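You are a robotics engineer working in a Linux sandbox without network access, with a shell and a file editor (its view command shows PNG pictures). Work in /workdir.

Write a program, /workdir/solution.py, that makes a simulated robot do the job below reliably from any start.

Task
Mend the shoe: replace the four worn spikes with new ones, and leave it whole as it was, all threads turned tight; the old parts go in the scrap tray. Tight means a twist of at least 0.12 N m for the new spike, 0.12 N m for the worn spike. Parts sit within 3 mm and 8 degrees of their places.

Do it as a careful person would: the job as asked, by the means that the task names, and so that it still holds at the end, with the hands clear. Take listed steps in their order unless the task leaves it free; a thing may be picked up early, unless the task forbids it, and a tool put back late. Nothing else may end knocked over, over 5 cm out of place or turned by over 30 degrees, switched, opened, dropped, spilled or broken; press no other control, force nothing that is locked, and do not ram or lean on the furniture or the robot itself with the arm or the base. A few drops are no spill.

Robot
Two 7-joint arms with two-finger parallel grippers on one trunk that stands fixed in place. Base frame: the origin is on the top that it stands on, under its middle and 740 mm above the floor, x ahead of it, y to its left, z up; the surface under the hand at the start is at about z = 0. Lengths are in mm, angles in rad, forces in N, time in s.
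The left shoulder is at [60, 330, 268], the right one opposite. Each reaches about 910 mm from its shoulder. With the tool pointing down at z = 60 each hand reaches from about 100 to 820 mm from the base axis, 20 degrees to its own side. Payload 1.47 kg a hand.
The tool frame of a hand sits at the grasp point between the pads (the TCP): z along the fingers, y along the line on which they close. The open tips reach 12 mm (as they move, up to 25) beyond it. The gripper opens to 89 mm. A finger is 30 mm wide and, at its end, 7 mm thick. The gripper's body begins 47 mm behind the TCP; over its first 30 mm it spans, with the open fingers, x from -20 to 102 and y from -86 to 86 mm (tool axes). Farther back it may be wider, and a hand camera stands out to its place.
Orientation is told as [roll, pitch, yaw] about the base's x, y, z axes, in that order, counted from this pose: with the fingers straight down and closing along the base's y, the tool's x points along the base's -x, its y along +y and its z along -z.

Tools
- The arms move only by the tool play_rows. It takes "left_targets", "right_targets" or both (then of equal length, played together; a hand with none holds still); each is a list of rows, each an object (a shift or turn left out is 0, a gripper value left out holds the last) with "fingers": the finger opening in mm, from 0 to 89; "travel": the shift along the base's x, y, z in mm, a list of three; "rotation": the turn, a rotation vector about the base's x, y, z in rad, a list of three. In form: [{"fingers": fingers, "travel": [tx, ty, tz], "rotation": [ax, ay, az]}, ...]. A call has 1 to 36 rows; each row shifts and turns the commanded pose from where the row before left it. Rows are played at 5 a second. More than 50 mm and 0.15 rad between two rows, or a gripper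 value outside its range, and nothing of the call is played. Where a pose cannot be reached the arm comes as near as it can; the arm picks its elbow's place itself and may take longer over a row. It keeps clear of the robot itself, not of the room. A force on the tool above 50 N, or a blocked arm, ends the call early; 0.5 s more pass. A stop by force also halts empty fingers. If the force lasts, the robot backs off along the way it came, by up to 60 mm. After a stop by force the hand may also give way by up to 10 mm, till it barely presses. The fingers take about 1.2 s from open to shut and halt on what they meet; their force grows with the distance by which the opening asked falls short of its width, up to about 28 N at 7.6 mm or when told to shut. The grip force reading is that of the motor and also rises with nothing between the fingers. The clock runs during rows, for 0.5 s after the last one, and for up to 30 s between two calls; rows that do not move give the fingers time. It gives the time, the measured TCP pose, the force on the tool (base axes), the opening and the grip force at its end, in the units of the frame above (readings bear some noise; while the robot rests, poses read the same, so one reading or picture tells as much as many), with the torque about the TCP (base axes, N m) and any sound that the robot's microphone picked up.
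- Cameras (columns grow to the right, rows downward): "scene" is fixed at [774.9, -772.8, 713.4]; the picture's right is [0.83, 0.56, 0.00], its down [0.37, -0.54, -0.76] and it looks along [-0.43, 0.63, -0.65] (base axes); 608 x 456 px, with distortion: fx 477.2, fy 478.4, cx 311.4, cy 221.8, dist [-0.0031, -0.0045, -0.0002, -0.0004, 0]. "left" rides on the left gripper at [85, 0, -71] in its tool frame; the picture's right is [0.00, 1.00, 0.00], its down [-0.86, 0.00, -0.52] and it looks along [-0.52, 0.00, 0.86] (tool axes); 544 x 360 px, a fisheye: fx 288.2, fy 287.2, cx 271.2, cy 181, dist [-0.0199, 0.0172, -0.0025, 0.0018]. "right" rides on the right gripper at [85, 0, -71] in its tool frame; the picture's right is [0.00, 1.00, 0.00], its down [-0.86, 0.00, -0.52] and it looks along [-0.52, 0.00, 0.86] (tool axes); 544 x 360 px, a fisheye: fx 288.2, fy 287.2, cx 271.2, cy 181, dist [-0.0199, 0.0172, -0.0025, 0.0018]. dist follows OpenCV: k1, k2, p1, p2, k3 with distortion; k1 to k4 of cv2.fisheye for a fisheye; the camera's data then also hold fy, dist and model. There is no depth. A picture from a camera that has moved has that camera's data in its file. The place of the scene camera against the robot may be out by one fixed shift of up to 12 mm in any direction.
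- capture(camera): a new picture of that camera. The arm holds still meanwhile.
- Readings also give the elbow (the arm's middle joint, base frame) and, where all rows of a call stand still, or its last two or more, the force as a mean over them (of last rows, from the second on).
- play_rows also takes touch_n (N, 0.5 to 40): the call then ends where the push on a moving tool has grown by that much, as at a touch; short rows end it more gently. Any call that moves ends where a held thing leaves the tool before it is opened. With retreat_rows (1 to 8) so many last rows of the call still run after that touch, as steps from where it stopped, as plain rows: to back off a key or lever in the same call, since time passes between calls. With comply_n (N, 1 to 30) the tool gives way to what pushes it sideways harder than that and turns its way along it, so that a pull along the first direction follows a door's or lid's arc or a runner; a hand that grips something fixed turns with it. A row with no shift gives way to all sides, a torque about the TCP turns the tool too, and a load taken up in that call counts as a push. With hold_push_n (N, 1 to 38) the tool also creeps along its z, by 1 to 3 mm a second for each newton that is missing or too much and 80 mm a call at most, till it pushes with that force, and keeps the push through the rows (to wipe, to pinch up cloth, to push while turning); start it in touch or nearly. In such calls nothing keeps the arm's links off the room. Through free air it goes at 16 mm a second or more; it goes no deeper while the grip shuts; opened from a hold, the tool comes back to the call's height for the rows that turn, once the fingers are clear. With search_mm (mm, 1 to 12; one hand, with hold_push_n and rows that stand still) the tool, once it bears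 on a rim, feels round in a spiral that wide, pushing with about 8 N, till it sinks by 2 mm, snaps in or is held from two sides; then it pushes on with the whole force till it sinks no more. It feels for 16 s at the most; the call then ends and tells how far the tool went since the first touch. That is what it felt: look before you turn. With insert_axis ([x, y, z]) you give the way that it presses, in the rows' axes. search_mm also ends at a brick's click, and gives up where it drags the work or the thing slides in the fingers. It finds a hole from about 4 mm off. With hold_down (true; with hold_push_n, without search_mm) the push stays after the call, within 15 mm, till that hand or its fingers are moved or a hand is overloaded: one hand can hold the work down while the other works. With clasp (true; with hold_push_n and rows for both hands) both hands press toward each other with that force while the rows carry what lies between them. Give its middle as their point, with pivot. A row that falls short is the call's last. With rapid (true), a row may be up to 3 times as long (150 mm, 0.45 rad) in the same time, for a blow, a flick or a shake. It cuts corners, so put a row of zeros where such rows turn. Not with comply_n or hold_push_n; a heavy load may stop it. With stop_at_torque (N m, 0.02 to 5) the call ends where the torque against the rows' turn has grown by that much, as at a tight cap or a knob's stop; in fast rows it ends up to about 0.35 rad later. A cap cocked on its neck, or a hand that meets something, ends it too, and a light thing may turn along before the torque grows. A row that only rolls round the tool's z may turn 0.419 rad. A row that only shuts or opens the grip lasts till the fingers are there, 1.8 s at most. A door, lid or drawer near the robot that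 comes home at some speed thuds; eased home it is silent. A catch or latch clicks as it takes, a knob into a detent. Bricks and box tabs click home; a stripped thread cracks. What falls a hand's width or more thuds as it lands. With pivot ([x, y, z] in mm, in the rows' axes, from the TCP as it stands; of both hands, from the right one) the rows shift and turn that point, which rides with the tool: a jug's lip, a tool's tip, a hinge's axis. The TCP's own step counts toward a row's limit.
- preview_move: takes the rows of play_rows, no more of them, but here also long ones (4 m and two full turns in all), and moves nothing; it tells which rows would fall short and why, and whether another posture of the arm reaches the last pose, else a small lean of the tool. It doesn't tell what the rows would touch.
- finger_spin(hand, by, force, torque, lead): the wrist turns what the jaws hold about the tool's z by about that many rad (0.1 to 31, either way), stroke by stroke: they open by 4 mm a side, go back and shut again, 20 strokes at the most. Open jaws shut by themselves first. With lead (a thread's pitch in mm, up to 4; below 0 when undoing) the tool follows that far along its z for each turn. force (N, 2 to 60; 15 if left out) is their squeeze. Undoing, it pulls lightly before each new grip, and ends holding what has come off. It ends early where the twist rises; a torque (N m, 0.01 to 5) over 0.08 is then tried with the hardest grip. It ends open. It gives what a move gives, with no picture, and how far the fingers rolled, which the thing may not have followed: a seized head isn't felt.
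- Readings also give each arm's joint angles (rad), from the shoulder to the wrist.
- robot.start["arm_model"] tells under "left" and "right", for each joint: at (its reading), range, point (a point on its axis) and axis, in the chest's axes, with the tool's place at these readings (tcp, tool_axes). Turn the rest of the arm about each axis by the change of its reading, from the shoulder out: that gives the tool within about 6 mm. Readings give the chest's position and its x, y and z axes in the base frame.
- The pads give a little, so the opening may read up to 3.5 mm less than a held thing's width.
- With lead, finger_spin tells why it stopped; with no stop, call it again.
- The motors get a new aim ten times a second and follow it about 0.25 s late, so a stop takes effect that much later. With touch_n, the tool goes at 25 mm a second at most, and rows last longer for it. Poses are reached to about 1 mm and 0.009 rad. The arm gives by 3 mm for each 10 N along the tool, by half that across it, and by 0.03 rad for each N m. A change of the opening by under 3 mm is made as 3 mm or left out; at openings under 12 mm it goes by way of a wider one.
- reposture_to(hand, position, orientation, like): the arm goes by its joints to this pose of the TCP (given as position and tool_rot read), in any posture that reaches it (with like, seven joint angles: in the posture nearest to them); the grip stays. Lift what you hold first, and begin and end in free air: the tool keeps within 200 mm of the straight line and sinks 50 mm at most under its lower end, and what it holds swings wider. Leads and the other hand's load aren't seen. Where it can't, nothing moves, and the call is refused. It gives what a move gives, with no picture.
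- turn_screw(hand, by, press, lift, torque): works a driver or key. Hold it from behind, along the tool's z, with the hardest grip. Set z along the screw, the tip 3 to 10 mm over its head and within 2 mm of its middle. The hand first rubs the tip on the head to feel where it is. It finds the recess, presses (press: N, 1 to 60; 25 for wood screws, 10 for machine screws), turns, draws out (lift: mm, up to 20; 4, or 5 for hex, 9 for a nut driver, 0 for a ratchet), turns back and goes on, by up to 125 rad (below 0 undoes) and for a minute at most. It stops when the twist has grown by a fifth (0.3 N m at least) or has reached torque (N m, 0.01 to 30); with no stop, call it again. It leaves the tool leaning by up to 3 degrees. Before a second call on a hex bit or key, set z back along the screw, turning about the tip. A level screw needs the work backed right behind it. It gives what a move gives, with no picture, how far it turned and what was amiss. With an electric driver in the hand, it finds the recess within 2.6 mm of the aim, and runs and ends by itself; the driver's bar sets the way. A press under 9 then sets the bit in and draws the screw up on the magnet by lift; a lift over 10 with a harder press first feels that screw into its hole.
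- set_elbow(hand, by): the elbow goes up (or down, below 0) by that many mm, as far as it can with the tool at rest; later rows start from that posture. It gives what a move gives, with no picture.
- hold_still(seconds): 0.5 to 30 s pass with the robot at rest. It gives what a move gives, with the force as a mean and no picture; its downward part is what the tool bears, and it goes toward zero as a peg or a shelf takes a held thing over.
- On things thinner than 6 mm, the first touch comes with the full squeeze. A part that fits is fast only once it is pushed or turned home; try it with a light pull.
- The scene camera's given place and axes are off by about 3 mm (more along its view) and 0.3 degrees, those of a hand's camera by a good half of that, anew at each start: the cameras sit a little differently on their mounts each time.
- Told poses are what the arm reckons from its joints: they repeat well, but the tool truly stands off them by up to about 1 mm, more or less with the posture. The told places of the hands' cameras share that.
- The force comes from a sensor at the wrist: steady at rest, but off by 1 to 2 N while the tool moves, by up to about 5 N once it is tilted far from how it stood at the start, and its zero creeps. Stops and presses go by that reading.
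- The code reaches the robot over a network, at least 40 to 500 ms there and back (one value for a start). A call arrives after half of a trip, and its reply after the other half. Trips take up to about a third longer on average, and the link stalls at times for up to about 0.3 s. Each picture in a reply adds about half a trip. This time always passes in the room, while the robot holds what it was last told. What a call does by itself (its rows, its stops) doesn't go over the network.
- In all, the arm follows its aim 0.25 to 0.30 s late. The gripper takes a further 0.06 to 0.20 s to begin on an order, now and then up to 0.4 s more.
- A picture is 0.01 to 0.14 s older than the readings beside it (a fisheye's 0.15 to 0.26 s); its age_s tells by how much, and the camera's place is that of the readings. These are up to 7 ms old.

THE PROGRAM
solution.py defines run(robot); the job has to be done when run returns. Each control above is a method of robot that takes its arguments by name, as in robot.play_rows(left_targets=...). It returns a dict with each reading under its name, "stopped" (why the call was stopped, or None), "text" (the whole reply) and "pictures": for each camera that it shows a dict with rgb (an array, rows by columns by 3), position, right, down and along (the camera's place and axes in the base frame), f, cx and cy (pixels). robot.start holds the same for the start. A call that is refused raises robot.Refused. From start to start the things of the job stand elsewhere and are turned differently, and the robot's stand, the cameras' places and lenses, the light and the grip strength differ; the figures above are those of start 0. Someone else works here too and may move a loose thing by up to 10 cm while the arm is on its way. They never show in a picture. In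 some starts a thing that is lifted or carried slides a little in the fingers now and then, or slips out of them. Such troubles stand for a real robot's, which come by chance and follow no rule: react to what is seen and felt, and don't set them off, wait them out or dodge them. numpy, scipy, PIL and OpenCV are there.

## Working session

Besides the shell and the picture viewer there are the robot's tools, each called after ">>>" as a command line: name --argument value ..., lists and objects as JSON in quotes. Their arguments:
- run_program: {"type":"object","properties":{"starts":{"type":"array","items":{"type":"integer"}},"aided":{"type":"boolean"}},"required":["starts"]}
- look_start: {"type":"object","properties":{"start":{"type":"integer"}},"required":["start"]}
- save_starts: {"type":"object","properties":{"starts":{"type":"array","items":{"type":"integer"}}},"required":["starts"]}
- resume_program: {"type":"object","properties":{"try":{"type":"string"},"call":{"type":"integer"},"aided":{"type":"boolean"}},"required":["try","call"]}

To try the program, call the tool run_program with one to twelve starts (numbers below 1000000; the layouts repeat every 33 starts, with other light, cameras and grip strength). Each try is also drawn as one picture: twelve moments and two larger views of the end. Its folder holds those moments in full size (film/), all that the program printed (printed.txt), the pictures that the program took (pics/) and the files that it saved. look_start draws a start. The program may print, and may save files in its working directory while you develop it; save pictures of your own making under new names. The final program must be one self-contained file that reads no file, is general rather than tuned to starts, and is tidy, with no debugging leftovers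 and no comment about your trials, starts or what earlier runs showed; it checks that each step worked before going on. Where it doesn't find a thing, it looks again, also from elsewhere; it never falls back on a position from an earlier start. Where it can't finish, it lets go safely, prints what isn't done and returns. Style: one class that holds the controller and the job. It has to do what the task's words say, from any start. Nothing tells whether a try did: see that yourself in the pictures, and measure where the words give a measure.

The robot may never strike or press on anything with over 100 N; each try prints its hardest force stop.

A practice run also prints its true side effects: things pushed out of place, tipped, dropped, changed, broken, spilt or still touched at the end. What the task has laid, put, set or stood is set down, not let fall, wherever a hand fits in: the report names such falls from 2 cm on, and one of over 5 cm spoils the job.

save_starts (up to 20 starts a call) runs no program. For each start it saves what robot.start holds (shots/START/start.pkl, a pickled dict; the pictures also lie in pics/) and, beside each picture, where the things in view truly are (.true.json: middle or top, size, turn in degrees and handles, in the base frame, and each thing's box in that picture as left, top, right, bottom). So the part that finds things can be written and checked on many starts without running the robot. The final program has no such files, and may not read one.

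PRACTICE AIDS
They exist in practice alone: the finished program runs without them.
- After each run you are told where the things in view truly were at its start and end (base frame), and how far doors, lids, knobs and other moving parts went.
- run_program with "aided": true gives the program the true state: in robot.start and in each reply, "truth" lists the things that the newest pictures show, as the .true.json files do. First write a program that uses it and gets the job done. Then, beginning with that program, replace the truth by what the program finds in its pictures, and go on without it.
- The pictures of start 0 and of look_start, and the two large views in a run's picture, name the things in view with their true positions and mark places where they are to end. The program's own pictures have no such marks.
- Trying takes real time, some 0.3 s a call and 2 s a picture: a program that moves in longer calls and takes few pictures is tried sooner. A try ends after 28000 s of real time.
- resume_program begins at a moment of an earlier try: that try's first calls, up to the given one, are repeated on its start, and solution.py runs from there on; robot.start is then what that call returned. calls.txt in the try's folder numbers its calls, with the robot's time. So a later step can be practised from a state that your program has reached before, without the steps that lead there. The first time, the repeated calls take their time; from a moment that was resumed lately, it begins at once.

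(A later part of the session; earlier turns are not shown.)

```bash
cd /workdir && cat src/e_job.py
```

```text
    # ------------------------------------------------------------------------------------------ handling

    def fetch(self, kind, hands):
        """Find a loose spike and pick it up; one that lies on the sole comes first, as it is in the way."""
        self.search(lambda: self.loose[kind], f"a loose {kind} spike")
        here = self.tool()[:3, 3] if self.last_place is None else self.last_place
        misses = lambda point: sum(distance(point, place) < 30 for place in self.missed)
        later = lambda point: 600 * (self.floors(point)[0] == TRAY_FLOOR) + (10 * point[2] if point[2] < SOLE else -900)
        near = min(self.loose[kind], key=lambda point: 400 * misses(point) + later(point) + distance(point, here))
        self.missed.append(near)
        views = [self.look_at(near, hands={hand: price / 2 for hand, price in hands.items()})]
        spike = self.locate(kind, near, views)
        while len(views) < 3 and (spike.misfit > 0.13 or len(views) < 2 and tilt(spike.pose) > 0.2):
            views.append(self.look_at(spike.pose[:3, 3], unlike=views))
            spike = self.locate(kind, spike.pose[:3, 3], views)
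        for socket in self.sockets("empty"):
            if distance(spike.pose[:3, 3], self.socket_at(socket)) < 8 and tilt(spike.pose) < 0.3:
                self.state[socket] = "worn" if kind == "worn" else "amiss"  # it fell in, and the thread may hold it
                return self.forget(kind, spike.pose[:3, 3])
        for _ in range(3):
            if spike.misfit > 0.35:
                self.forget(kind, spike.pose[:3, 3])
                raise RuntimeError("what lies there doesn't look like a spike")
            self.target = spike.pose[:3, 3]
            plans = self.plan(grips(kind, spike.pose, spike.floor), hands)
            if not plans or misses(near) % 3 == 0:
                return self.shove(kind, spike)
            plan = self.go(plans)
            self.move(self.backed(plan.pose, HOVER))
            views = views[-2:] + [self.look()]
            before, spike = spike.pose, self.locate(kind, spike.pose[:3, 3], views)
            grip = shifted(plan.pose, spike.pose[:3, 3] - before[:3, 3])
            agreed = distance(spike.pose[:3, 3], before[:3, 3]) < 6 and distance(spike.pose[:3, 2], before[:3, 2]) < 0.3
            if agreed and spike.misfit < 0.35 and self.hand_spare(grip[None])[0] > -8:
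                self.pick_up(kind, spike.pose, grip)
                self.missed.pop()
                return
            self.withdraw()
        raise RuntimeError("the views of the spike don't agree")

    def forget(self, kind, place):
        self.loose[kind] = [point for point in self.loose[kind] if distance(point, place) > 10]

    def pick_up(self, kind, spike, grip):
        self.move(self.backed(grip, 20), exact=True)
        if self.feel_toward(grip, 1.5, 5) and distance(self.tool()[:3, 3], grip[:3, 3]) > 1.5:
            raise RuntimeError("a finger met something beside the spike")
        self.shut()
        inside = np.linalg.inv(self.tool()) @ spike
        inside[1, 3] = 0
        self.held, self.last_place = Record(kind=kind, inside=inside), None
        self.forget(kind, spike[:3, 3])
        self.withdraw()
        if kind == "new":
            self.look_in_hand()

    def ways_out(self, spike):
        """Shifts that give a spike more room, by which of 24 ways they point, priced by the room to grip it then."""
        centre, solids = spike.pose[:3, 3], self.solids()
        kerbs = solids[(solids[:, 7] > spike.floor + 1) & (solids[:, 6] < spike.floor + 15)]
        standing = pose_at((*centre[:2], spike.floor + STEM_END))
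        poses = np.array([grip.pose for grip in grips("new", standing, spike.floor)])

        def share(way):
            spare = self.hand_spare(shifted(poses, way))
            return np.clip(spare / 10 + 0.2, 0, 1).mean() + 0.001 * np.exp(min(spare.max(), 0) / 10)

        ways, least = {}, min(2 * share(0 * UP), 0.05)
        for side, length in product(range(24), (20, 35, 55)):
            way = length * direction(side * np.pi / 12)
            track = np.linspace(centre, centre + way, 10)
            clear = np.min([outline_distance(track, kerb) for kerb in kerbs], axis=0)
            if (clear.min() > min(clear[0], SPIKE_RADIUS) - 3 and self.within_bench(track[-1]) > 40
                    and spike.floor in self.floors(track[-1]) and (roomy := share(way)) > least):
                ways.setdefault(side, []).append((way, -2 * np.log(roomy)))
        return ways

    def plan_shove(self, spike, ways, opening):
        self.model_fingers(opening)
        poses, sides, prices = stands_behind(np.append(spike.pose[:2, 3], spike.floor), opening, [*ways], self.random)
        free = np.flatnonzero(self.hand_spare(poses) >= 0)
        options = [Record(pose=shifted(poses[row], 14 * UP), way=way, price=prices[row] + price, opening=opening,
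                          then=[shifted(poses[row], share * way) for share in (0, 1 / 3, 2 / 3, 1)])
                   for row in free[:1500] for way, price in ways[sides[row]]]
        if options:
            spare = self.hand_spare(np.array([option.then[-1] for option in options]))
            options = [option for option, room in zip(options, spare) if room >= 0]
        plans = self.plan(options, self.free_hands())
        self.model_fingers(OPEN)
        return plans

    def shove(self, kind, spike):
        """Where there is no room to grip a spike: bring a fingertip down behind it and slide it into the open."""
        ways = self.ways_out(spike)
        plans = [self.plan_shove(spike, ways, opening) for opening in (WIDE, 0) if ways]
        plans = self.choose_hand(min(filter(None, plans), key=lambda some: some[0].price, default=[]))
        self.play([{"fingers": plans[0].opening}])
        self.model_fingers(plans[0].opening)
        outside, plan = self.joints(self.hand), self.go(plans)
        entry, centre = self.tool(), spike.pose[:3, 3]
        self.move(plan.pose, exact=True)
        self.feel_toward(plan.then[0], 9)
        stand = self.tool()
        self.play(self.rows_to(shifted(stand, plan.way), 3), all_the_way=False, touch_n=12)
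        self.forget(kind, centre)
        self.last_place = centre + plan.way / 2
        self.loose[kind].append(self.last_place)
        for pose in (shifted(stand, 2 * UP), plan.pose, entry):
            self.move(pose)
        self.travel([outside])
        self.release()

    def plan_put_down(self, spots, floor):
        """Plans to set the held spike down, from 20 mm above, at one of the spots, each a point with its price."""
        options = []
        for price, pitch, height in put_downs(self.held.kind, self.held.inside)[:6]:
            for yaw in np.arange(12) * np.pi / 6:
                tool = tool_pose((0, 0, floor + height), yaw, pitch)
                ahead = (tool @ self.held.inside)[:3, 3]
                for spot, extra in spots:
                    down = shifted(tool, (spot - ahead) * (1, 1, 0))
                    options.append(Record(pose=shifted(down, 20 * UP), then=[down], price=price + extra))
        spare = self.hand_spare(np.array([option.then[0] for option in options]))
        return self.plan([option for option, room in zip(options, spare) if room >= 0], {self.hand: 0})

    def put_down(self, plan, leeway=9):
        """Lower the held spike till it touches, at most leeway above the floor; let go, and draw back."""
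        self.move(plan.pose)
        if not self.feel_toward(shifted(plan.then[0], -18 * UP), 21):
            raise RuntimeError("the spike met no floor")
        if self.tool()[2, 3] > plan.then[0][2, 3] + leeway:
            raise RuntimeError("something is in the way of the spike")
        self.last_place = (self.tool() @ self.held.inside)[:3, 3]
        if self.held.kind == "new":
            self.loose["new"].append(self.last_place)
        elif TRAY_FLOOR in self.floors(self.last_place):
            self.scrapped.append(self.last_place)
        self.release()
        self.move(plan.pose)
        self.withdraw()

    def set_aside(self, takers=HANDS):
        """Set the held spike on an open part of the bench, as upright as can be, to be gripped anew."""
        spots = carry(self.shoe, [(x, y, 0) for x in range(-500, 450, 35) for y in range(-300, 400, 35)])
        far = lambda solids: np.min([outline_distance(spots, solid) for solid in solids], axis=0)
        tall = np.concatenate([placed([*SHOE, *KEEP_OUT], self.shoe), STAND,
                               [(*arm.shoulder[:2], 0, 0, 0, 90, 0, 0) for arm in self.arms.values()]])
        room = np.min([far(tall) - 100, 2 * (far(self.solids()) - 50), self.within_bench(spots) - 90], axis=0)
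        stretch = lambda hand: np.abs(distance(spots[:, :2], self.arms[hand].shoulder[:2]) - 420)
        stretch = np.maximum(stretch(self.hand), np.min([stretch(hand) for hand in takers], axis=0))
        prices = crowding(room / 4) + (stretch / 170) ** 2 + distance(spots, self.tool()[:3, 3]) / 400
        best = [index for index in np.argsort(prices) if room[index] > 0][:10]
        self.put_down(self.go(self.plan_put_down([(spots[index], prices[index]) for index in best], 0)))

    def scrap(self):
        """Lay the held worn spike in the tray."""
        for _ in range(4):
            self.search(lambda: self.boxes["tray"] is not None, "the scrap tray")
            tray = self.boxes["tray"]
            spots = carry(tray, [(x, y, 0) for x in range(-54, 55, 18) for y in range(-32, 33, 16)])
            nearest = lambda spot: min([distance(spot[:2], other[:2]) for other in self.scrapped], default=99)
            plans = self.plan_put_down([(spot, max(0, 45 - nearest(spot)) / 4) for spot in spots], TRAY_FLOOR)
            if not plans:
                self.set_aside([hand for hand in HANDS if hand != self.hand])
                raise RuntimeError("this hand can't get into the tray")
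            plan = self.go(plans)
            self.look()
            now = self.boxes["tray"]
            stayed = now is not None and distance(now[:3, 3], tray[:3, 3]) < 12
            if stayed and self.hand_spare(plan.then[0][None])[0] > -4:
                self.put_down(plan, 14)
                self.look()
                return
        raise RuntimeError("the tray doesn't stay where it was seen")

    # ------------------------------------------------------------------------------------------ screwing

    def plan_at_socket(self, socket, sense, hands):
        """Plans to turn a spike in a socket: sense 1 undoes, -1 does up. Short strokes are the last resort."""
        place = self.socket_at(socket, SEATED + TIP - 0.5)
        poses = np.array([tool_pose(place, yaw) for yaw in np.arange(24) * np.pi / 12])

        def plans(sweep):
            angles = np.linspace(0, sweep, 8)[1:]
            stroke = [rolled(poses, angle) for angle in angles]
            stroke += [shifted(turned, 15 * UP) for turned in stroke[::-1]]
            return self.plan([Record(pose=pose, then=then, sweep=sweep, price=0)
                              for pose, then in zip(poses, np.swapaxes(stroke, 0, 1))], hands)

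        return plans(sense * STROKE) or plans(sense * STROKE / 2)

    def over_socket(self, socket, plan, height):
        """The plan's pose, brought over the socket as it was last seen."""
        return shifted(plan.pose, self.socket_at(socket, height) - plan.pose[:3, 3])

    def roll_back(self, pose):
        """Turn the tool back to where a stroke begins."""
        angle = wrapped(heading(pose) - heading(self.tool()))
        if abs(angle) > 0.1:
            self.twist(angle, 0.3)

    def straddle(self, socket, plan):
        """Lower the open fingers round a spike till they touch the sole; returns the pose in which to grip it."""
        self.move(self.over_socket(socket, plan, SOLE + TIP + 12), exact=True)
        touched = self.feel_toward(self.over_socket(socket, plan, SOLE + TIP - 7), 7.5)
        height = self.tool()[2, 3]
        if not touched or height > SOLE + TIP + 2.5:
            if self.state[socket] != "worn":
                self.doubt(socket)
            raise RuntimeError("the fingers didn't come down on the sole")
        return self.over_socket(socket, plan, height + 3.5)

    def grip_at(self, socket, home):
        self.roll_back(home)
        if distance(self.tool()[:3, 3], home[:3, 3]) > 1:
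            self.move(home, exact=True)
        try:
            self.shut()
        except RuntimeError:
            self.doubt(socket)
            raise

    def doubt(self, socket):
        """A spike isn't as it should be in its socket: count it as loose, so that it is looked at closely."""
        self.state[socket], self.last_place = "empty", self.socket_at(socket)

    def leave_socket(self, plan):
        """Lift the tool clear, and draw it back turned as it came."""
        self.move(shifted(self.tool(), 12 * UP))
        self.roll_back(plan.pose)
        self.withdraw()

    def lifts_off(self):
        """Pull lightly; tells whether the gripped spike came along. If not, the hand eases off and lets go."""
        height = self.tool()[2, 3]
        for rows in (3, 2, 2, 2):
            self.play([{"travel": [0, 0, 1.3]}] * rows)
            rise, force = self.tool()[2, 3] - height, np.array(self.readings[self.hand + "_force"])
            if rise > 2.2 and force[2] > -PULL and self.grip_width() > 17:
                return True
            if force[2] <= -PULL:
                break
        self.play([{"travel": (GIVE * force).tolist()}, {"fingers": OPEN}])
        return False

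    def unscrew(self, socket, kind):
        plan = self.go(self.plan_at_socket(socket, 1, dict.fromkeys(self.able[socket], 0)))
        self.look()
        home = self.straddle(socket, plan)
        for _ in range(int(7 * np.pi / plan.sweep)):
            self.grip_at(socket, home)
            self.twist(plan.sweep, 0.2)
            if self.lifts_off():
                self.state[socket] = "empty"
                self.held = Record(kind=kind, inside=pose_at((0, 0, TIP - BITE - 1), (np.pi, 0, 0)))
                return self.leave_socket(plan)
        raise RuntimeError("the spike doesn't come out")

    def insert(self, socket):
        """Start the held new spike in its thread, or set it down for a better grip."""
        if self.hand not in self.able[socket] or not upright_in(self.held.inside):
            return self.set_aside(self.able[socket])
        plan = self.go(self.plan_at_socket(socket, -1, {self.hand: 0}))
        for search in (0, 3, 5):
            self.move(self.over_socket(socket, plan, SOLE + self.held.inside[2, 3] + STEM_END + 14))
            self.look_in_hand()
            if not upright_in(self.held.inside):
                break
            if self.start_thread(socket, plan, search):
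                return self.tighten(socket, plan)
            self.move(shifted(self.tool(), 10 * UP))
            self.roll_back(plan.pose)
        self.withdraw()
        self.set_aside(self.able[socket])
        raise RuntimeError("the new spike didn't start in its thread")

    def start_thread(self, socket, plan, search):
        """Set the stem in the socket and give it a first turn; lets go if the spike then holds against a pull."""
        stem = carry(plan.pose @ self.held.inside, -STEM_END * UP)
        mouth = shifted(plan.pose, self.socket_at(socket, SOLE) - stem)
        self.move(shifted(mouth, 8 * UP), exact=True)
        if not self.feel_toward(shifted(mouth, -8 * UP), 11):
            return False
        spike, self.held = self.held, None  # from here on the thread may hold it, so a failure ends in letting go
        self.state[socket], self.turned[socket] = "started", 0
        if self.tool()[2, 3] < SOLE + TIP + 0.6:  # the fingertips touch, so the spike sits too deep between them
            spike.inside[2, 3] -= 4
        else:
            self.first_turn(socket, plan, search)
        if self.lifts_off():
            self.state[socket], self.held = "empty", spike
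        return self.state[socket] == "started"

    def first_turn(self, socket, plan, search):
        """Feel round that far for the socket, if at all, and turn the spike about its stem under a light push."""
        if search:
            self.play([{}] * 2, hold_push_n=8, search_mm=search)
        along_pads = self.tool()[:3, 0]
        aside = (self.socket_at(socket) - self.tool()[:3, 3]) * (1, 1, 0) @ along_pads
        self.play([{"travel": [0, 0, -1.5]}])
        self.twist(plan.sweep, 0.14, pivot=(along_pads * aside * (abs(aside) > 1.5)).tolist())
        self.turned[socket] -= plan.sweep

    def tighten(self, socket, plan=None):
        """Screw a started spike home: briskly till it is snug, then with a new grip slowly up to the full twist."""
        if plan is None:
            plan = self.go(self.plan_at_socket(socket, -1, dict.fromkeys(self.able[socket], 0)))
            self.look()
        else:
            self.move(shifted(self.tool(), 5 * UP))
            self.roll_back(plan.pose)
        home, snug, tight = self.straddle(socket, plan), False, False
        while not tight and self.turned[socket] < 7 * np.pi:
            self.grip_at(socket, home)
            begun = heading(self.tool())
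            if snug:
                tight, snug = self.twist(-0.9, 0.03, stop_at_torque=TIGHT), False
            else:
                snug = self.twist(plan.sweep, 0.14, stop_at_torque=SNUG)
            self.turned[socket] += wrapped(begun - heading(self.tool()))
            self.release()
        self.state[socket] = "tight" if tight and self.turned[socket] > LEAST_TURN else "amiss"
        self.leave_socket(plan)
        if self.state[socket] == "amiss":
            raise RuntimeError("the new spike jams early" if tight else "the new spike turns and doesn't get tight")

    # ------------------------------------------------------------------------------------------- the job

    def find_shoe(self):
        """Place the shoe by the pattern of its spikes; if it is hidden, turn the hands' cameras round."""
        views = [read_picture(camera, picture, np.eye(4)) for camera, picture in self.robot.start["pictures"].items()]
        for self.hand in HANDS * 4:
            score, shoe = max((match_sole(view) for view in views), key=lambda match: match[0])
            if score > 5.5:
                self.shoe = shoe
                for view in views:
                    self.study(view)
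                return
            arm = self.arms[self.hand]
            self.play([{"rotation": [0, 0, -np.copysign(0.2, arm.axes[6, 2] * arm.at[6])]}] * 5)
            views = [self.capture(self.hand), self.capture("scene")]
        raise RuntimeError("the shoe is nowhere to be seen")

    def inspect_sole(self, hands, least):
        """Look at the sole from several sides, till a spike has been seen in each socket that should hold one."""
        self.seen, views = {}, []
        filled = [socket for socket in range(len(SOCKETS)) if self.state.get(socket) != "empty"]
        while len(views) < 6:
            unseen = [socket for socket in filled if socket not in self.seen]
            if len(views) >= least and not unseen:
                break
            middle = np.mean([self.socket_at(socket) for socket in unseen or filled], axis=0)
            views.append(self.look_at(middle, unlike=views, ranges=(230, 280), hands=hands))

    def prepare(self):
        if self.shoe is None:
            self.find_shoe()
        for self.hand in HANDS:
            self.release()
            self.park()
        for socket in range(len(SOCKETS)):
            self.able[socket] = [hand for hand in HANDS
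                                 if all(self.plan_at_socket(socket, sense, {hand: 0}) for sense in (1, -1))]
        lead = max(HANDS, key=lambda hand: (sum(hand in hands for hands in self.able.values()),
                                            -abs(distance(self.socket_at(3)[:2], self.arms[hand].shoulder[:2]) - 430)))
        self.inspect_sole({lead: 0}, 3)
        if len(self.seen) < len(SOCKETS):
            raise RuntimeError("some of the shoe's spikes can't be made out")
        self.state = {socket: "worn" if kind == "worn" else "sound" for socket, kind in sorted(self.seen.items())}
        self.worn = self.sockets("worn")

    def strays(self):
        """How many worn spikes are out of the shoe, and neither in the hand nor known to be in the tray."""
        out = sum(self.state[socket] != "worn" for socket in self.worn)
        return max(0, out - len(self.scrapped) - bool(self.held and self.held.kind == "worn"))

    def recover_stray(self):
        self.search(lambda: self.loose["worn"] or not self.strays(), "a worn spike")
        if self.strays():
            self.fetch("worn", self.free_hands())

    def check(self):
        """Look over the tray and the sole, and take the hand clear."""
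        if self.boxes["tray"] is not None:
            self.look_at(self.boxes["tray"][:3, 3], ranges=(270, 340))
        self.inspect_sole(self.free_hands(), 1)
        self.park()
        self.checked = True

    def steps(self):
        """What can be done now, most urgent first: (name, action, how often it may be tried)."""
        if not self.state:
            yield "getting ready", self.prepare, 3
        elif self.held and self.held.kind == "worn":
            yield f"laying worn spike {len(self.scrapped) + 1} in the tray", self.scrap, 8
        elif self.held:
            for socket in self.sockets("empty"):
                yield f"starting a new spike in socket {socket + 1}", partial(self.insert, socket), 14
        else:
            for socket in self.sockets("started"):
                yield f"tightening the spike in socket {socket + 1}", partial(self.tighten, socket), 4
            for socket in self.sockets("amiss"):
                yield f"taking the new spike out of socket {socket + 1}", partial(self.unscrew, socket, "new"), 3
            if self.strays():
                yield f"finding worn spike {len(self.scrapped) + 1}", self.recover_stray, 6
            for socket in self.sockets("empty"):
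                hands = {hand: 2.5 * (hand not in self.able[socket]) for hand in HANDS}
                yield f"fetching a new spike for socket {socket + 1}", partial(self.fetch, "new", hands), 16
            for socket in self.sockets("worn"):
                yield f"unscrewing the worn spike in socket {socket + 1}", partial(self.unscrew, socket, "worn"), 4
        if self.held:
            yield "setting the spike down", self.set_aside, 6
        elif self.state and not self.checked:
            yield "checking the work", self.check, 4

    def attempt(self, name, action):
        print(f"{name.capitalize()}.")
        self.variety = min(0.05 + 0.6 * self.failures[name] + 0.2 * max(0, self.tries[name] - 3), 2)
        self.tries[name] += 1
        self.checked = False
        try:
            action()
        except self.troubles as trouble:
            print(f"  That failed: {trouble}.")
            self.failures[name] += 1
            self.back_off()
        self.target = None

    def back_off(self):
        """After a failure: let go of what is fast, draw back, and see how things stand."""
        for _ in range(2 if self.shoe is not None else 0):
            try:
                if not self.held and 2 < self.grip_width() < OPEN - 2:
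                    self.release()
                self.withdraw()
                if not self.held and abs(self.grip_width() - OPEN) > 2:
                    self.release()
                self.look("scene")
                self.look()
                return
            except self.troubles as trouble:
                print(f"  While backing off: {trouble}.")

    def report(self):
        left = [f"socket {socket + 1} {lack}" for state, lack in UNFINISHED.items() for socket in self.sockets(state)]
        left += [f"no new spike is seen in socket {socket + 1}" for socket in self.sockets("tight")
                 if self.seen.get(socket) != "new"]
        left += [f"{self.strays()} worn spike(s) not seen in the tray"] if self.strays() else []
        left += [] if self.state else ["the shoe was not inspected"]
        print("Not done: " + "; ".join(left) + "." if left else
              f"Done: {len(self.worn)} spikes replaced and tight, the worn ones are in the tray.")

    def work(self):
        while step := next((step for step in self.steps() if self.tries[step[0]] < step[2]), None):
            self.attempt(*step[:2])
        self.report()


def run(robot):
    Cobbler(robot).work()
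```

View /workdir/runs/036_start153/film.png

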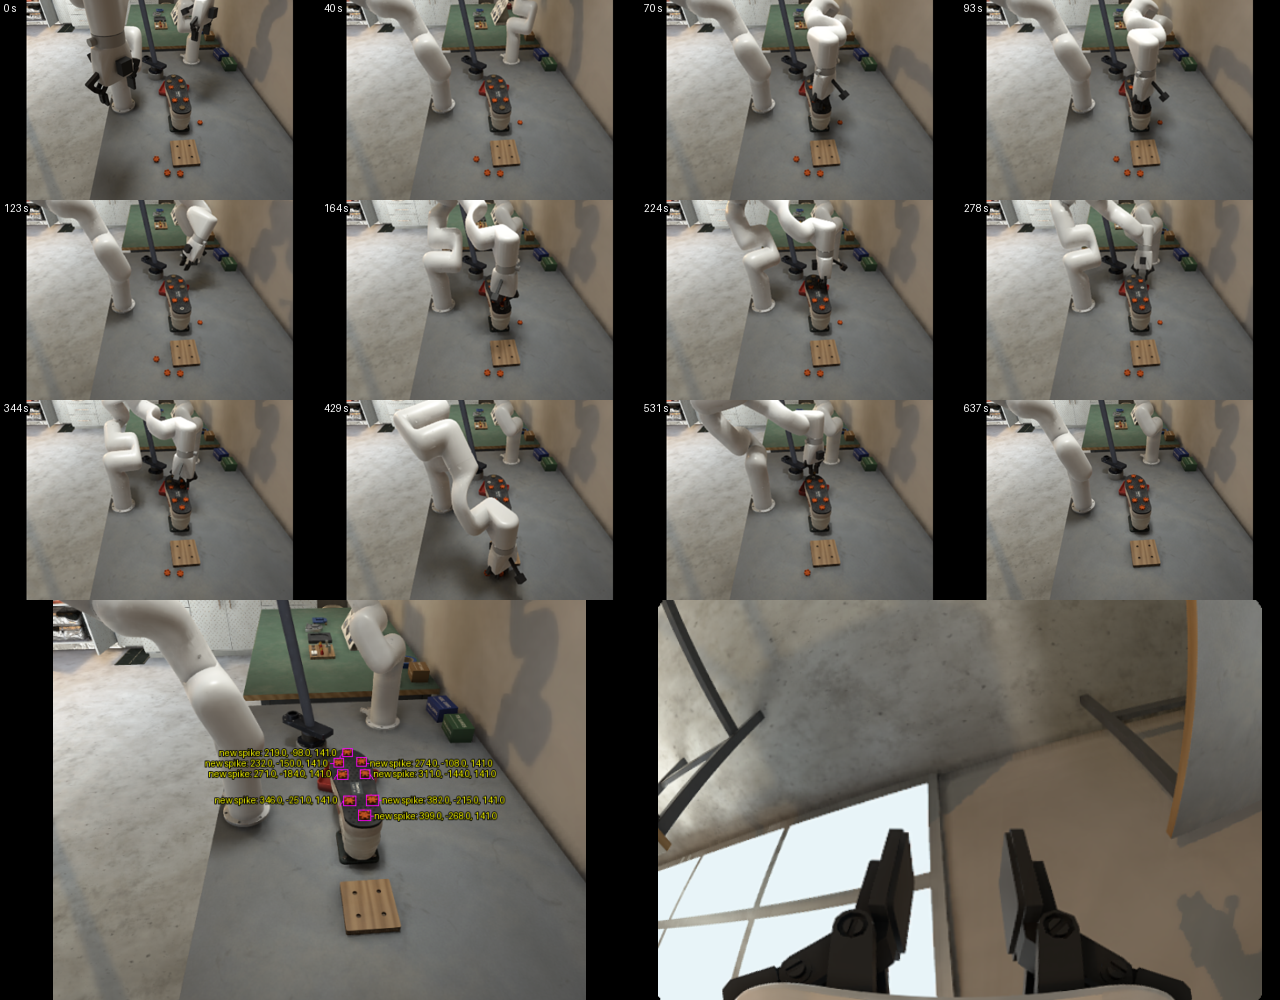

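```bash
cd /workdir && head -5 runs/036_start150/calls.txt | cut -c1-200; echo; awk '{print $0}' runs/036_start150/calls.txt | cut -c1-140 | sed -n 195,260p
```

```text
1 2.5 s play_rows
2 4.5 s reposture_to
3 6.2 s play_rows
4 8.7 s reposture_to
5 23.5 s reposture_to

195 364.8 s play_rows
196 366.3 s play_rows
197 369.1 s play_rows
198 370.4 s play_rows
199 371.8 s play_rows
200 373.9 s play_rows
201 374.9 s play_rows
202 376.1 s play_rows
203 379.0 s play_rows
204 380.2 s play_rows
205 381.7 s play_rows
206 383.7 s play_rows
207 384.6 s play_rows
208 386.0 s play_rows
209 388.8 s play_rows
210 390.1 s play_rows
211 391.2 s play_rows
212 393.2 s play_rows
213 394.7 s play_rows
214 397.5 s reposture_to
215 400.2 s reposture_to
216 401.9 s play_rows
217 402.3 s capture
218 403.2 s capture
219 406.5 s reposture_to
220 409.5 s reposture_to
221 409.9 s capture
222 412.5 s reposture_to
223 413.4 s play_rows
224 413.8 s capture
225 416.3 s play_rows
226 419.8 s play_rows
227 421.2 s play_rows
228 424.3 s play_rows
229 424.7 s capture
230 426.9 s reposture_to
231 428.4 s reposture_to
232 430.8 s play_rows
233 431.1 s capture
234 432.4 s play_rows
235 434.5 s play_rows
236 435.3 s play_rows
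237 439.0 s play_rows
238 440.2 s play_rows
239 441.8 s play_rows
240 442.6 s play_rows
241 444.9 s play_rows
242 445.8 s play_rows
243 448.6 s play_rows
244 449.5 s play_rows
245 450.9 s play_rows
246 454.6 s play_rows
247 456.3 s play_rows
248 458.5 s play_rows
249 459.4 s play_rows
250 460.6 s play_rows
251 464.0 s play_rows
252 465.3 s play_rows
253 467.1 s play_rows
254 468.6 s play_rows
255 471.7 s play_rows
256 473.0 s play_rows
257 474.1 s play_rows
258 474.9 s play_rows
259 476.5 s play_rows
260 478.6 s reposture_to
```

```bash
cd /workdir && cat src/c_class.py; cat src/dev.py; cat build.sh lg.sh
```

```text
class Cobbler:
    """The controller and the job."""

    def __init__(self, robot):
        self.robot, self.readings = robot, robot.start
        self.troubles = (RuntimeError, ValueError, robot.Refused)
        self.arms = {hand: model_arm(robot.start, hand) for hand in HANDS}
        self.hand_balls = hand_balls(OPEN)
        self.random = np.random.default_rng(0)
        self.hand = None            # the hand at work; the other one is parked
        self.parking = {}           # hand -> joint angles
        self.trail = {hand: [] for hand in HANDS}  # the postures through which each arm has travelled
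        self.knocks = 0             # each one makes the arms keep farther off things on their way
        self.upward = False         # whether the tool comes from straight above, or else along the fingers
        self.held = None            # the spike in the hand: its kind and its pose in the tool frame
        self.shoe = None            # pose of the shoe
        self.sightings = []         # of spikes in their sockets, to place the shoe and the cameras
        self.corrections = {camera: np.eye(4) for camera in ("scene", *HANDS)}
        self.seen = {}              # socket -> what the pictures last showed in it
        self.state = {}             # socket -> "sound", "worn", "empty", "started", "amiss" or "tight"
        self.worn = []              # the sockets that held worn spikes
        self.able = {}              # socket -> the hands that can work on it
        self.boxes = {"tray": None, "block": None}
        self.box_patches = {"tray": [], "block": []}  # the best views of each where it now stands
        self.loose = {"new": [], "worn": []}
        self.scrapped = []          # where worn spikes lie in the tray
        self.target = None          # where the spike lies that the hand is after
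        self.last_place = None      # where a spike last left the hand
        self.turned = Counter()     # socket -> how far its new spike has been screwed in
        self.tries, self.failures = Counter(), Counter()  # by the step's name
        self.checked = False        # whether the work has been looked over since the last step
        self.missed = []            # places where a spike was not got
        self.variety = 0.05         # scatter on the prices, so that a step that failed is tried another way

    # ------------------------------------------------------------------------------------------ the room

    def joints(self, hand):
        return np.array(self.readings[hand + "_joint angles"])

    def tool(self, hand=None):
        hand = hand or self.hand
        turn = Rotation.from_euler("xyz", self.readings[hand + "_tool_rot"]).as_rotvec()
        return pose_at(self.readings[hand + "_position"], turn) @ FINGERS_DOWN

    def grip_width(self):
        return self.readings[self.hand + "_grip_width"]

    def sockets(self, *states):
        return [socket for socket, state in self.state.items() if state in states]

    def socket_at(self, socket, height=SEATED):
        return carry(self.shoe, (*SOCKETS[socket], height))

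    def box_solid(self, kind, top=None):
        length, width, height = TRAY_SIZE if kind == "tray" else BLOCK_SIZE
        if self.boxes[kind] is None:
            return np.empty((0, 8))
        return placed([(0, 0, 0, length / 2, width / 2, 0, 0, top or height)], self.boxes[kind])

    def solids(self):
        """All that the arms have to stay off, but for the bench, the mast and each other."""
        solids = [STAND, [(*arm.shoulder[:2], 0, 0, 0, 64, 0, 14) for arm in self.arms.values()],
                  placed([*SHOE, *FOOT_PLATE, *KEEP_OUT], self.shoe), self.box_solid("block"),
                  placed([(x, y, 0, 0, 0, SPIKE_RADIUS, SOLE, SEATED + 7) for x, y in SOCKETS], self.shoe),
                  self.box_solid("tray", TRAY_FLOOR)]
        if self.boxes["tray"] is not None:
            length, width, height = TRAY_SIZE[0] / 2 - 3, TRAY_SIZE[1] / 2 - 3, TRAY_SIZE[2]
            walls = [wall for side in (1, -1) for wall in ((side * length, 0, 0, 0, width, 4, 0, height),
                                                           (0, side * width, 0, length, 0, 4, 0, height))]
            solids.append(placed(walls, self.boxes["tray"]))
        solids += [[(x, y, 0, 0, 0, SPIKE_RADIUS, 0, round(z) + 8)] for x, y, z in self.loose["new"]
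                   if self.target is None or distance(self.target, (x, y, z)) > 15]
        return np.concatenate(solids)

    def floors(self, point):
        """The heights at which a thing can rest at this spot, from the top down."""
        under = np.concatenate([placed([*SHOE, *FOOT_PLATE], self.shoe), self.box_solid("block"),
                                self.box_solid("tray", TRAY_FLOOR)])
        return sorted({0.0} | {solid[7] for solid in under if outline_distance(point, solid) < 0}, reverse=True)

    def within_bench(self, points):
        """How far points lie inside the bench's edge."""
        return -outline_distance(points, placed(BENCH, self.shoe)[0])

    def model_fingers(self, opening):
        self.hand_balls = hand_balls(opening)
        for arm in self.arms.values():
            arm.centres[arm.link == 7, :3] = carry(arm.tool, self.hand_balls[:, :3])

    def balls(self, hand, joints):
        arm = self.arms[hand]
        return np.c_[ball_centres(arm, joints[None])[0], arm.radius]

    def other_arm(self, hand):
        """The mast, and the other arm as it will stand while this hand works."""
        other = HANDS[hand == "left"]
        joints = self.parking.get(other) if other == self.hand else None
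        return np.concatenate([MAST, self.balls(other, self.joints(other) if joints is None else joints)])

    def spare(self, centres, radius, margin, robot_balls, travelling):
        """The least room that rows of balls have beyond their margins; on the way, margins are wider."""
        room = np.minimum(solid_distance(centres, self.solids()), centres[..., 2] - 28 * travelling) - radius
        own = ball_distance(centres, robot_balls) - radius
        if travelling:
            return np.minimum(room - np.maximum(margin, 12), own - 37).min(-1)
        return np.minimum((room - margin) * np.where(margin < 4, 6, 1), own - 17).min(-1)

    def hand_spare(self, poses, travelling=False):
        centres = self.hand_balls[:, :3] @ poses[:, :3, :3].swapaxes(1, 2) + poses[:, None, :3, 3]
        posts = [self.balls(hand, self.joints(hand))[self.arms[hand].link == 0] for hand in HANDS]
        return self.spare(centres, *self.hand_balls[:, 3:].T, np.concatenate([MAST, *posts]), travelling)

    def arm_spare(self, hand, joints, travelling=False):
        """Room to spare in rows of postures: from the room, the robot itself and the joints' ends."""
        arm = self.arms[hand]
        centres = ball_centres(arm, joints).astype(np.float32)
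        some, (a, b) = arm.link >= 2, arm.pairs
        return np.min([
            self.spare(centres[:, some], arm.radius[some], arm.margin[some], self.other_arm(hand), travelling),
            (distance(centres[:, a], centres[:, b]) - arm.gaps).min(1),
            120 * (np.minimum(joints - arm.limits[0], arm.limits[1] - joints).min(1) - 0.12),
            60 * (elbow_rise(arm, joints) + 0.1),
            950 - centres[..., 2].max(1)], axis=0)

    def link_room(self, joints):
        """How far the working arm's links, whose touch the wrist can't feel, are from all else."""
        arm = self.arms[self.hand]
        some = (arm.link >= 2) & (arm.link <= 6)
        centres = ball_centres(arm, joints)[:, some]
        room = np.min([solid_distance(centres, self.solids()), centres[..., 2],
                       ball_distance(centres, self.other_arm(self.hand)) - 3], axis=0)
        return (room - arm.radius[some]).min(1)

    # ------------------------------------------------------------------------------------------ planning

    def plan(self, options, hands, approach=True):
        """Postures for the options, cheapest first; hands maps hands to prices.

        An option has a tool pose and a price, and may list the poses that the tool then goes through.
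        With approach, the tool has to come to its pose out of free air, along the fingers or from above.
        """
        if not options:
            return []
        spare = self.hand_spare(np.array([option.pose for option in options]), not approach)
        extras = crowding(spare) + self.variety * self.random.random(len(spare))
        options = [amended(option, upward=upward, price=option.price + extra + 0.3 * upward)
                   for option, room, extra in zip(options, spare, extras) if room >= 0
                   for upward in (False, True) if not upward or approach and option.pose[2, 2] > -0.95]
        options.sort(key=lambda option: option.price)
        plans = []
        for first in range(0, len(options), 24):
            batch = options[first:first + 24]
            for hand, extra in hands.items():
                extra += 1.5 * (hand != self.hand)
                if not plans or min(plan.price for plan in plans) > batch[0].price + extra + 1.0:
                    plans += [amended(batch[row], hand=hand, entry=entry, price=batch[row].price + extra + price)
                              for row, entry, price in zip(*self.postures(hand, batch, approach))]
        return sorted(plans, key=lambda plan: plan.price)

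    def postures(self, hand, options, approach):
        """Indices of the options that suit the hand, the postures in free air to start from, and their prices."""
        arm, present = self.arms[hand], self.joints(hand)
        paths = np.array([[option.pose, *getattr(option, "then", ())] for option in options])
        poses, upward = paths[:, 0], np.array([option.upward for option in options])
        seeds = seed_postures(arm, poses, present)
        index = np.repeat(np.arange(len(poses)), seeds.shape[1])
        seeds = seeds.reshape(-1, 7) + self.random.normal(0, 0.2 * self.variety, (len(index), 7))
        joints, reached = reach(arm, seeds, poses[index], 22)
        index, joints = index[reached], wrapped(joints[reached])
        twins = wrapped(joints * (1, -1, 1, 1, 1, 1, 1) + (np.pi, 0, np.pi, 0, 0, 0, 0))  # the shoulder turned over
        nearer = joint_way(present, twins) < joint_way(present, joints)
        index, joints = np.append(index, index[nearer]), np.concatenate([joints, twins[nearer]])
        kept = np.all((joints > arm.limits[0]) & (joints < arm.limits[1]), axis=1)
        if not kept.any():
            return (), (), ()
        index, joints = index[kept], joints[kept]
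        spare = self.arm_spare(hand, joints, not approach)

        def follow(joints, rows, goals):
            moved, reached = reach(arm, joints[rows], goals, 2)
            smooth = np.abs(moved - joints[rows])[:, :6].max(1) < 0.2
            spare[rows] = np.minimum(spare[rows], np.where(reached & smooth, self.arm_spare(hand, moved), -1))
            joints[rows] = moved

        onward = joints.copy()
        for step in range(1, paths.shape[1]):
            rows = np.flatnonzero(spare >= 0)
            if len(rows):
                follow(onward, rows, paths[index[rows], step])
        confined = np.full(len(index), approach)
        for back in range(20, 221, 20):
            rows = np.flatnonzero((spare >= 0) & confined)
            if len(rows):
                follow(joints, rows, drawn_back(poses[index[rows]], back, upward[index[rows]]))
                if back >= HOVER:
                    confined[rows] = self.arm_spare(hand, joints[rows], True) < (6 if back < 140 else 0)
        kept = (spare >= 0) & ~confined
        return index[kept], joints[kept], crowding(spare[kept]) + 0.3 * joint_way(present, joints[kept])

    def route(self, goal, wanted, low):
        """Postures through which the working arm gets to the goal with the wanted room to spare, or None.

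        Trees of free moves grow from both ends till they meet; near a tight end less room will do.
        With low, the tool stays low over the bench, where a spike that slips out can be found again.
        """
        hand, arm = self.hand, self.arms[self.hand]
        effort = 1 if wanted > 5 else 3

        def spare(postures):
            room = self.arm_spare(hand, postures, True)
            if low:
                places = tool_poses(arm, postures)[:, :3, 3]
                room = np.min([room, 350 - places[:, 2], self.within_bench(places) - 50], axis=0)
            return room

        ends = np.array([self.joints(hand), goal])
        at_ends = spare(ends) - 2

        def advance(a, b):
            """b if the move is free, else the last roomy posture on the way."""
            way = np.linspace(a, b, int(np.abs(b - a) @ LEVERS / 25) + 2)
            needed = np.minimum(wanted, (at_ends + 0.06 * np.abs(way[:, None] - ends) @ LEVERS).min(1))
            best = a
            for part in np.array_split(np.arange(len(way)), len(way) // 24 + 1):
                for index, surplus in zip(part, spare(way[part]) - needed[part]):
                    if surplus < 0:
                        return best
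                    best = way[index] if surplus > 4 else best
            return b

        def grow(tree, toward):
            chain = tree[np.argmin(joint_way(np.array([chain[-1] for chain in tree]), toward))]
            tree.append(chain + [advance(chain[-1], toward)])
            return tree[-1]

        def aims():
            yield goal
            for posture in self.trail[hand][::-1][:4 * effort ** 2]:
                yield from (posture, posture)
            for spread in (0.25, 0.5, 0.8, 1.2, 0.5, 1.2) * effort:
                some = ends[0] + self.random.uniform(-0.2, 1.2, (500, 1)) * (goal - ends[0])
                some = np.clip(some + self.random.normal(0, spread, some.shape), *arm.limits)
                yield from some[spare(some) > wanted + 8][:50]

        trees = [[ends[0]]], [[ends[1]]]
        for turn, aim in enumerate(aims()):
            one = grow(trees[turn % 2], aim)
            other = grow(trees[1 - turn % 2], one[-1])
            if other[-1] is one[-1]:
                chain, stops = other + one[::-1] if turn % 2 else one + other[::-1], []
                while len(chain) > 1:
                    skip = next(k for k in range(len(chain) - 1, 0, -1)
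                                if k == 1 or advance(chain[0], chain[k]) is chain[k])
                    chain = chain[skip:]
                    stops.append(chain[0])
                return stops
        return None

    # -------------------------------------------------------------------------------------------- moving

    def take_readings(self, readings):
        self.readings = readings
        if self.held and self.grip_width() < 17:
            self.held, self.last_place = None, self.tool()[:3, 3] * (1, 1, 0) + STEM_END * UP
            raise RuntimeError("the spike has slipped out of the fingers")

    def play(self, rows, all_the_way=True, **feel):
        """Play rows; tells whether they ended on the touch or twist asked for, and raises on any other stop."""
        if rows[-1].get("fingers"):
            self.held = None
        self.take_readings(self.robot.play_rows(**{self.hand + "_targets": rows}, **feel))
        stopped = self.readings["stopped"]
        if stopped and not feel.keys() & {"touch_n", "stop_at_torque", "search_mm"}:
            raise RuntimeError(stopped)
        if all_the_way and "out of reach" in self.readings["text"]:
            raise RuntimeError("the arm fell short")
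        return bool(stopped)

    def rows_to(self, goal, step):
        shift, turn = difference(goal, self.tool())
        count = int(max(np.linalg.norm(shift) / step, np.linalg.norm(turn) / 0.14)) + 1
        return [{"travel": (shift / count).tolist(), "rotation": (turn / count).tolist()}] * count

    def move(self, goal, exact=False):
        """Warily straight to a pose, unless that would swing the arm into something."""
        rows = self.rows_to(goal, 10)
        pose, track = self.tool(), [self.joints(self.hand)[None]]
        for row in rows:
            pose = pose_at(pose[:3, 3] + row["travel"], row["rotation"]) @ shifted(pose, -pose[:3, 3])
            track.append(reach(self.arms[self.hand], track[-1], pose[None], 2)[0])
        room = self.link_room(np.concatenate(track))
        if room.min() < min(7, room[0] - 1):
            raise RuntimeError("the arm has no room for a move")
        if self.play(rows, touch_n=WARY):
            raise RuntimeError("the hand met something on its way")
        if exact and distance(self.tool()[:3, 3], goal[:3, 3]) > 1.1:
            self.play(self.rows_to(goal, 10))

    def feel_toward(self, goal, expected, force=3.0):
        """Slowly to a pose; tells whether the tool met something first.

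        A touch that comes farther from the pose than expected counts only if it comes again at the same place.
        """
        left = np.inf
        while self.play(self.rows_to(goal, 1.5), touch_n=force):
            before, left = left, distance(self.tool()[:3, 3], goal[:3, 3])
            if left <= expected or left > before - 0.8:
                return True
        return False

    def twist(self, angle, per_row, **feel):
        """Turn the tool about the vertical, rising or sinking with the thread."""
        count = int(np.ceil(abs(angle) / per_row))
        row = {"rotation": [0, 0, angle / count], "travel": [0, 0, angle / count * PITCH / (2 * np.pi)]}
        return self.play([row] * count, **feel)

    def shut(self):
        self.play([{"fingers": 0}])
        if not 20 < self.grip_width() < 29:
            raise RuntimeError("the fingers didn't close on a spike's rim")

    def release(self):
        self.model_fingers(OPEN)
        self.play([{"fingers": OPEN}])

    def backed(self, pose, distance):
        return drawn_back(pose, distance, self.upward)

    def withdraw(self):
        """Draw the tool back into free air, the way it came; let go of a spike that won't come along."""
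        start, joints, way = self.tool(), self.joints(self.hand)[None], 0
        while way < 220 and self.arm_spare(self.hand, joints, True)[0] < 6:
            joints, reached = reach(self.arms[self.hand], joints, self.backed(start, way + 20)[None], 3)
            if not reached[0] or way >= 20 and self.link_room(joints)[0] < 7:
                break
            if way >= HOVER and self.hand_spare(self.backed(start, way + 20)[None])[0] < 0:
                break
            way += 20
        for _ in range(2 if way else 0):  # the first stop may only be the end of a push
            if not self.play(self.rows_to(self.backed(start, way), 10), all_the_way=False, touch_n=WARY):
                return
        if way and self.held and distance(self.tool()[:3, 3], start[:3, 3]) < 8:
            self.last_place = (self.tool() @ self.held.inside)[:3, 3]
            self.release()
            raise RuntimeError("the spike is stuck")

    def reposture(self, posture):
        pose = tool_poses(self.arms[self.hand], posture[None])[0]
        angles = Rotation.from_matrix((pose @ FINGERS_DOWN)[:3, :3]).as_euler("xyz")
        self.take_readings(self.robot.reposture_to(hand=self.hand, position=pose[:3, 3].tolist(),
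                                                   orientation=angles.tolist(), like=posture.tolist()))
        return self.readings["stopped"]

    def swing(self, goal):
        """By the joints to a posture, in legs that keep the tool near a straight line; tells whether it got there."""
        arm = self.arms[self.hand]
        legs = [(self.joints(self.hand), goal)]
        while legs:
            start, end = legs.pop()
            way = tool_poses(arm, np.linspace(start, end, 15))[:, :3, 3]
            bulge, sag = distance(way, np.linspace(way[0], way[-1], 15)).max(), way[[0, -1], 2].min() - way[:, 2].min()
            if bulge > 110 or sag > 25:
                legs += [((start + end) / 2, end), (start, (start + end) / 2)]
                continue
            try:
                stopped = self.reposture(end)
            except self.robot.Refused:
                return False
            if stopped:
                self.knocks += 1
                self.reposture(start)
                raise RuntimeError(stopped)
            if distance(*ball_centres(arm, np.array([self.joints(self.hand), end]))).max() > 45:
                return False
        return True

    def travel(self, goals):
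        """Take the working arm to the first of some postures to which there is a way; returns its index."""
        distinct = []
        for index, goal in enumerate(goals):
            apart = 0.4 * len(distinct) ** 1.5
            if len(distinct) < 5 and all(joint_way(goals[other], goal) > apart for other in distinct):
                distinct.append(index)
        rooms = sorted({12 + 30 * min(self.knocks, 2), 12, 2}, reverse=True)
        for low, wanted, index in product((True, False) if self.held else (False,), rooms, distinct):
            stops = self.route(goals[index], wanted, low)
            if stops is not None and all(self.swing(stop) for stop in stops):
                self.trail[self.hand] += stops
                return index
        raise RuntimeError("there is no free way for the arm")

    def choose_hand(self, plans):
        """Change to the hand of the best plan, and keep the plans for that hand."""
        if not plans:
            raise RuntimeError("no hand can get there")
        if plans[0].hand != self.hand:
            self.park()
            self.hand = plans[0].hand
        return [plan for plan in plans if plan.hand == self.hand]

    def go(self, plans):
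        """Take up the best plan that can be reached: bring the arm to where its approach begins."""
        plans = self.choose_hand(plans)
        plan = plans[self.travel([plan.entry for plan in plans])]
        self.upward = plan.upward
        return plan

    def park(self):
        """Fold the working arm outward, away from the shoe and from the other arm, as far as the room allows."""
        hand, present = self.hand, self.joints(self.hand)
        arm, other = self.arms[hand], self.arms[HANDS[hand == "left"]]
        base, lean, upper, elbow = self.random.uniform((-2.7, -0.7, -1.0, 1.2), (0.8, 0.6, 1.0, 2.6), (2000, 4)).T
        postures = np.transpose([base, lean, upper, elbow, 0 * base, np.clip(np.pi - elbow - lean, 0.5, 2.2),
                                 0 * base + np.clip(present[6], -2.5, 2.5)])
        spare = self.arm_spare(hand, postures, True)
        postures, spare = postures[spare > 8], spare[spare > 8]
        centres = ball_centres(arm, postures)
        busy = np.concatenate([carry(self.shoe, [(x, 0, 0) for x in (-350, -150, 50, 200)]), [other.shoulder]])
        nearness = np.maximum(0, 1 - distance(centres[:, :, None, :2], busy[:, :2]).min(2) / 550)
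        sockets = carry(self.shoe, np.c_[SOCKETS, np.zeros(len(SOCKETS))])
        beside = (distance(centres[:, :, None, :2], sockets[:, :2]).min(2) - arm.radius)[:, arm.link > 0].min(1)
        prices = (25 * (nearness ** 2).mean(1) + 30 * crowding(beside / 3) + 0.45 * joint_way(present, postures)
                  + crowding(spare / 3) / 2
                  + np.maximum(0, 300 - tool_poses(arm, postures)[:, 2, 3]) / 50)
        usual = [self.parking[hand]] if hand in self.parking else []  # the other hand's plans count on it
        self.travel(usual + list(postures[np.argsort(prices)]))
        self.parking[hand] = self.joints(hand)

    def free_hands(self):
        return {self.hand: 0} if self.held else dict.fromkeys(HANDS, 0)


# ---- development wrapper ----
import pickle, traceback, inspect
np.set_printoptions(precision=2, suppress=True, linewidth=200)
LOG = open("log.txt", "w")
def log(*a): print(*a, file=LOG, flush=True)

class Tap:
    def __init__(s, robot):
        s.robot, s.start, s.Refused, s.n, s.pics = robot, robot.start, robot.Refused, 0, 0
        s.f = open("replies.pkl", "wb"); pickle.dump(dict(robot.start), s.f); s.truth = robot.start.get("truth"); s.time = 0
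    def __getattr__(s, name):
        def call(**kw):
            s.n += 1
            who = ">".join([f.function for f in inspect.stack(0)[1:6] if f.function not in ("play", "attempt", "work", "wrapped_")][::-1][-3:])
            try:
                o = getattr(s.robot, name)(**kw)
            except s.Refused as e:
                log(s.n, who, name, "REFUSED", e); pickle.dump(("refused", str(e), kw), s.f); s.f.flush(); raise
            pickle.dump((name, kw, dict(o)), s.f); s.f.flush()
            if name == "capture":
                s.truth = o.get("truth"); log(s.n, who, "capture", kw["camera"]); return o
            h = kw.get("hand") or ("left" if "left_targets" in kw else "right")
            rows = kw.get(h + "_targets")
            what = "" if rows is None else "%dx%s" % (len(rows), {k: np.round(v, 2).tolist() for k, v in rows[0].items() if np.any(np.abs(v) > 0.004) or k == "fingers"})
            extra = [l for l in o["text"].split("\n") if l and not l.startswith(("left_", "right_", "chest", "time", "right joints", "left joints", "truth"))]
            s.time = o["time"]
            log(s.n, who, h[0], what, {k: v for k, v in kw.items() if k not in ("hand", "position", "orientation", "like", h + "_targets")} or "",
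                "t", o["time"], "p", o[h + "_position"], "r", o[h + "_tool_rot"], "F", o[h + "_force"], "Tz", o[h + "_torque"][2], "w", o[h + "_grip_width"],
                ("q %s" % o[h + "_joint angles"]) if rows is None else "", [e[:160] for e in extra] or "")
            return o
        return call

def near_truth(c, name, p):
    T = [t for t in (c.robot.truth or []) if t["name"] == name] if not isinstance(c.robot.truth, dict) else [t for t in c.robot.truth["things"] if t["name"] == name]
    if not T: return ""
    t = min(T, key=lambda t: distance(t["centre"], p))
    return "truth %s tilt %s err %s" % (t["centre"], t.get("tilt"), np.array(p) - t["centre"])

def after(name, fn):
    old = getattr(Cobbler, name)
    def wrapped_(c, *a, **k):
        r = old(c, *a, **k); fn(c, r, *a); return r
    setattr(Cobbler, name, wrapped_)

after("study", lambda c, r, v: log("   shoe", c.shoe[:2, 3], "%.2f" % np.degrees(heading(c.shoe)), "".join((c.seen.get(k) or "-")[0] for k in range(8)), len(c.sightings),
      "tray", None if c.boxes["tray"] is None else (c.boxes["tray"][:2, 3], round(np.degrees(heading(c.boxes["tray"])))), "block", None if c.boxes["block"] is None else c.boxes["block"][:2, 3],
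      "new", [p.round().tolist() for p in c.loose["new"]], "worn", [p.round().tolist() for p in c.loose["worn"]], "scr", len(c.scrapped)))
after("locate", lambda c, r, kind, near, views: log("   locate", len(views), r.pose[:3, 3], "tilt %.0f misfit %.3f floor %s" % (np.degrees(tilt(r.pose)), r.misfit, r.floor), near_truth(c, kind + " spike", r.pose[:3, 3])))
after("look_in_hand", lambda c, r: log("   inside", c.held.inside[:3, 3], "axis", c.held.inside[:3, 2], near_truth(c, "new spike", (c.tool() @ c.held.inside)[:3, 3])))
_attempt = Cobbler.attempt
def attempt(c, name, action):
    log("==", name); n = c.failures[name]; _attempt(c, name, action)
    if c.failures[name] > n: log("== FAILED")
Cobbler.attempt = attempt
_print = print
def print(*a, **k):
    if k: return _print(*a, **k)
    _print(*a, file=LOG, flush=True)
    if not str(a[0]).endswith(tuple("%d." % i for i in range(9)) + ("tray.", "ready.", "sole.")) or str(a[0]).startswith(("Done", "Not", " ")): _print(*a)

def run(robot):
    tap = Tap(robot)
    try:
        Cobbler(tap).work()
    except Exception:
        traceback.print_exc(); log(traceback.format_exc())
    _print("sim time", tap.time, "calls", tap.n, "cpu %.0f" % time.process_time())
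cd /workdir; cat src/a_geometry.py src/b_vision.py src/c_class.py src/d_looking.py src/e_job.py > main.py
if [ "$1" = dev ]; then cat main.py src/dev.py > solution.py; else cp main.py solution.py; fi
# lg.sh run from to : compact log
sed -n "$2,$3p" runs/$1/log.txt | grep -v -E "^(Fetching|Starting|Laying|Unscrewing|Getting|Tight)" | sed -E 's/shoe .* new \[/new [/; s/ worn \[\] scr [0-9]//; s/travel><genexpr>>swing/sw/; s/look>capture capture/LOOK/; s/; the commanded pose.*//; s/\.0([],])/\1/g; s/ Tz [-0-9.]+//; s/stopped in row ([0-9]+) .... ?t? hand.: /STOP \1 /; s/the force on the tool changed by as much as was asked/touch/; s/ r \[[^]]*\]//' | cut -c1-${4:-210}
```

```bash
cd /workdir && cp solution.py solution_035_clean.py && sh build.sh dev && md5sum solution.py
```

```text
7fa4965b8bda54d70680078377a85d0b  solution.py
```

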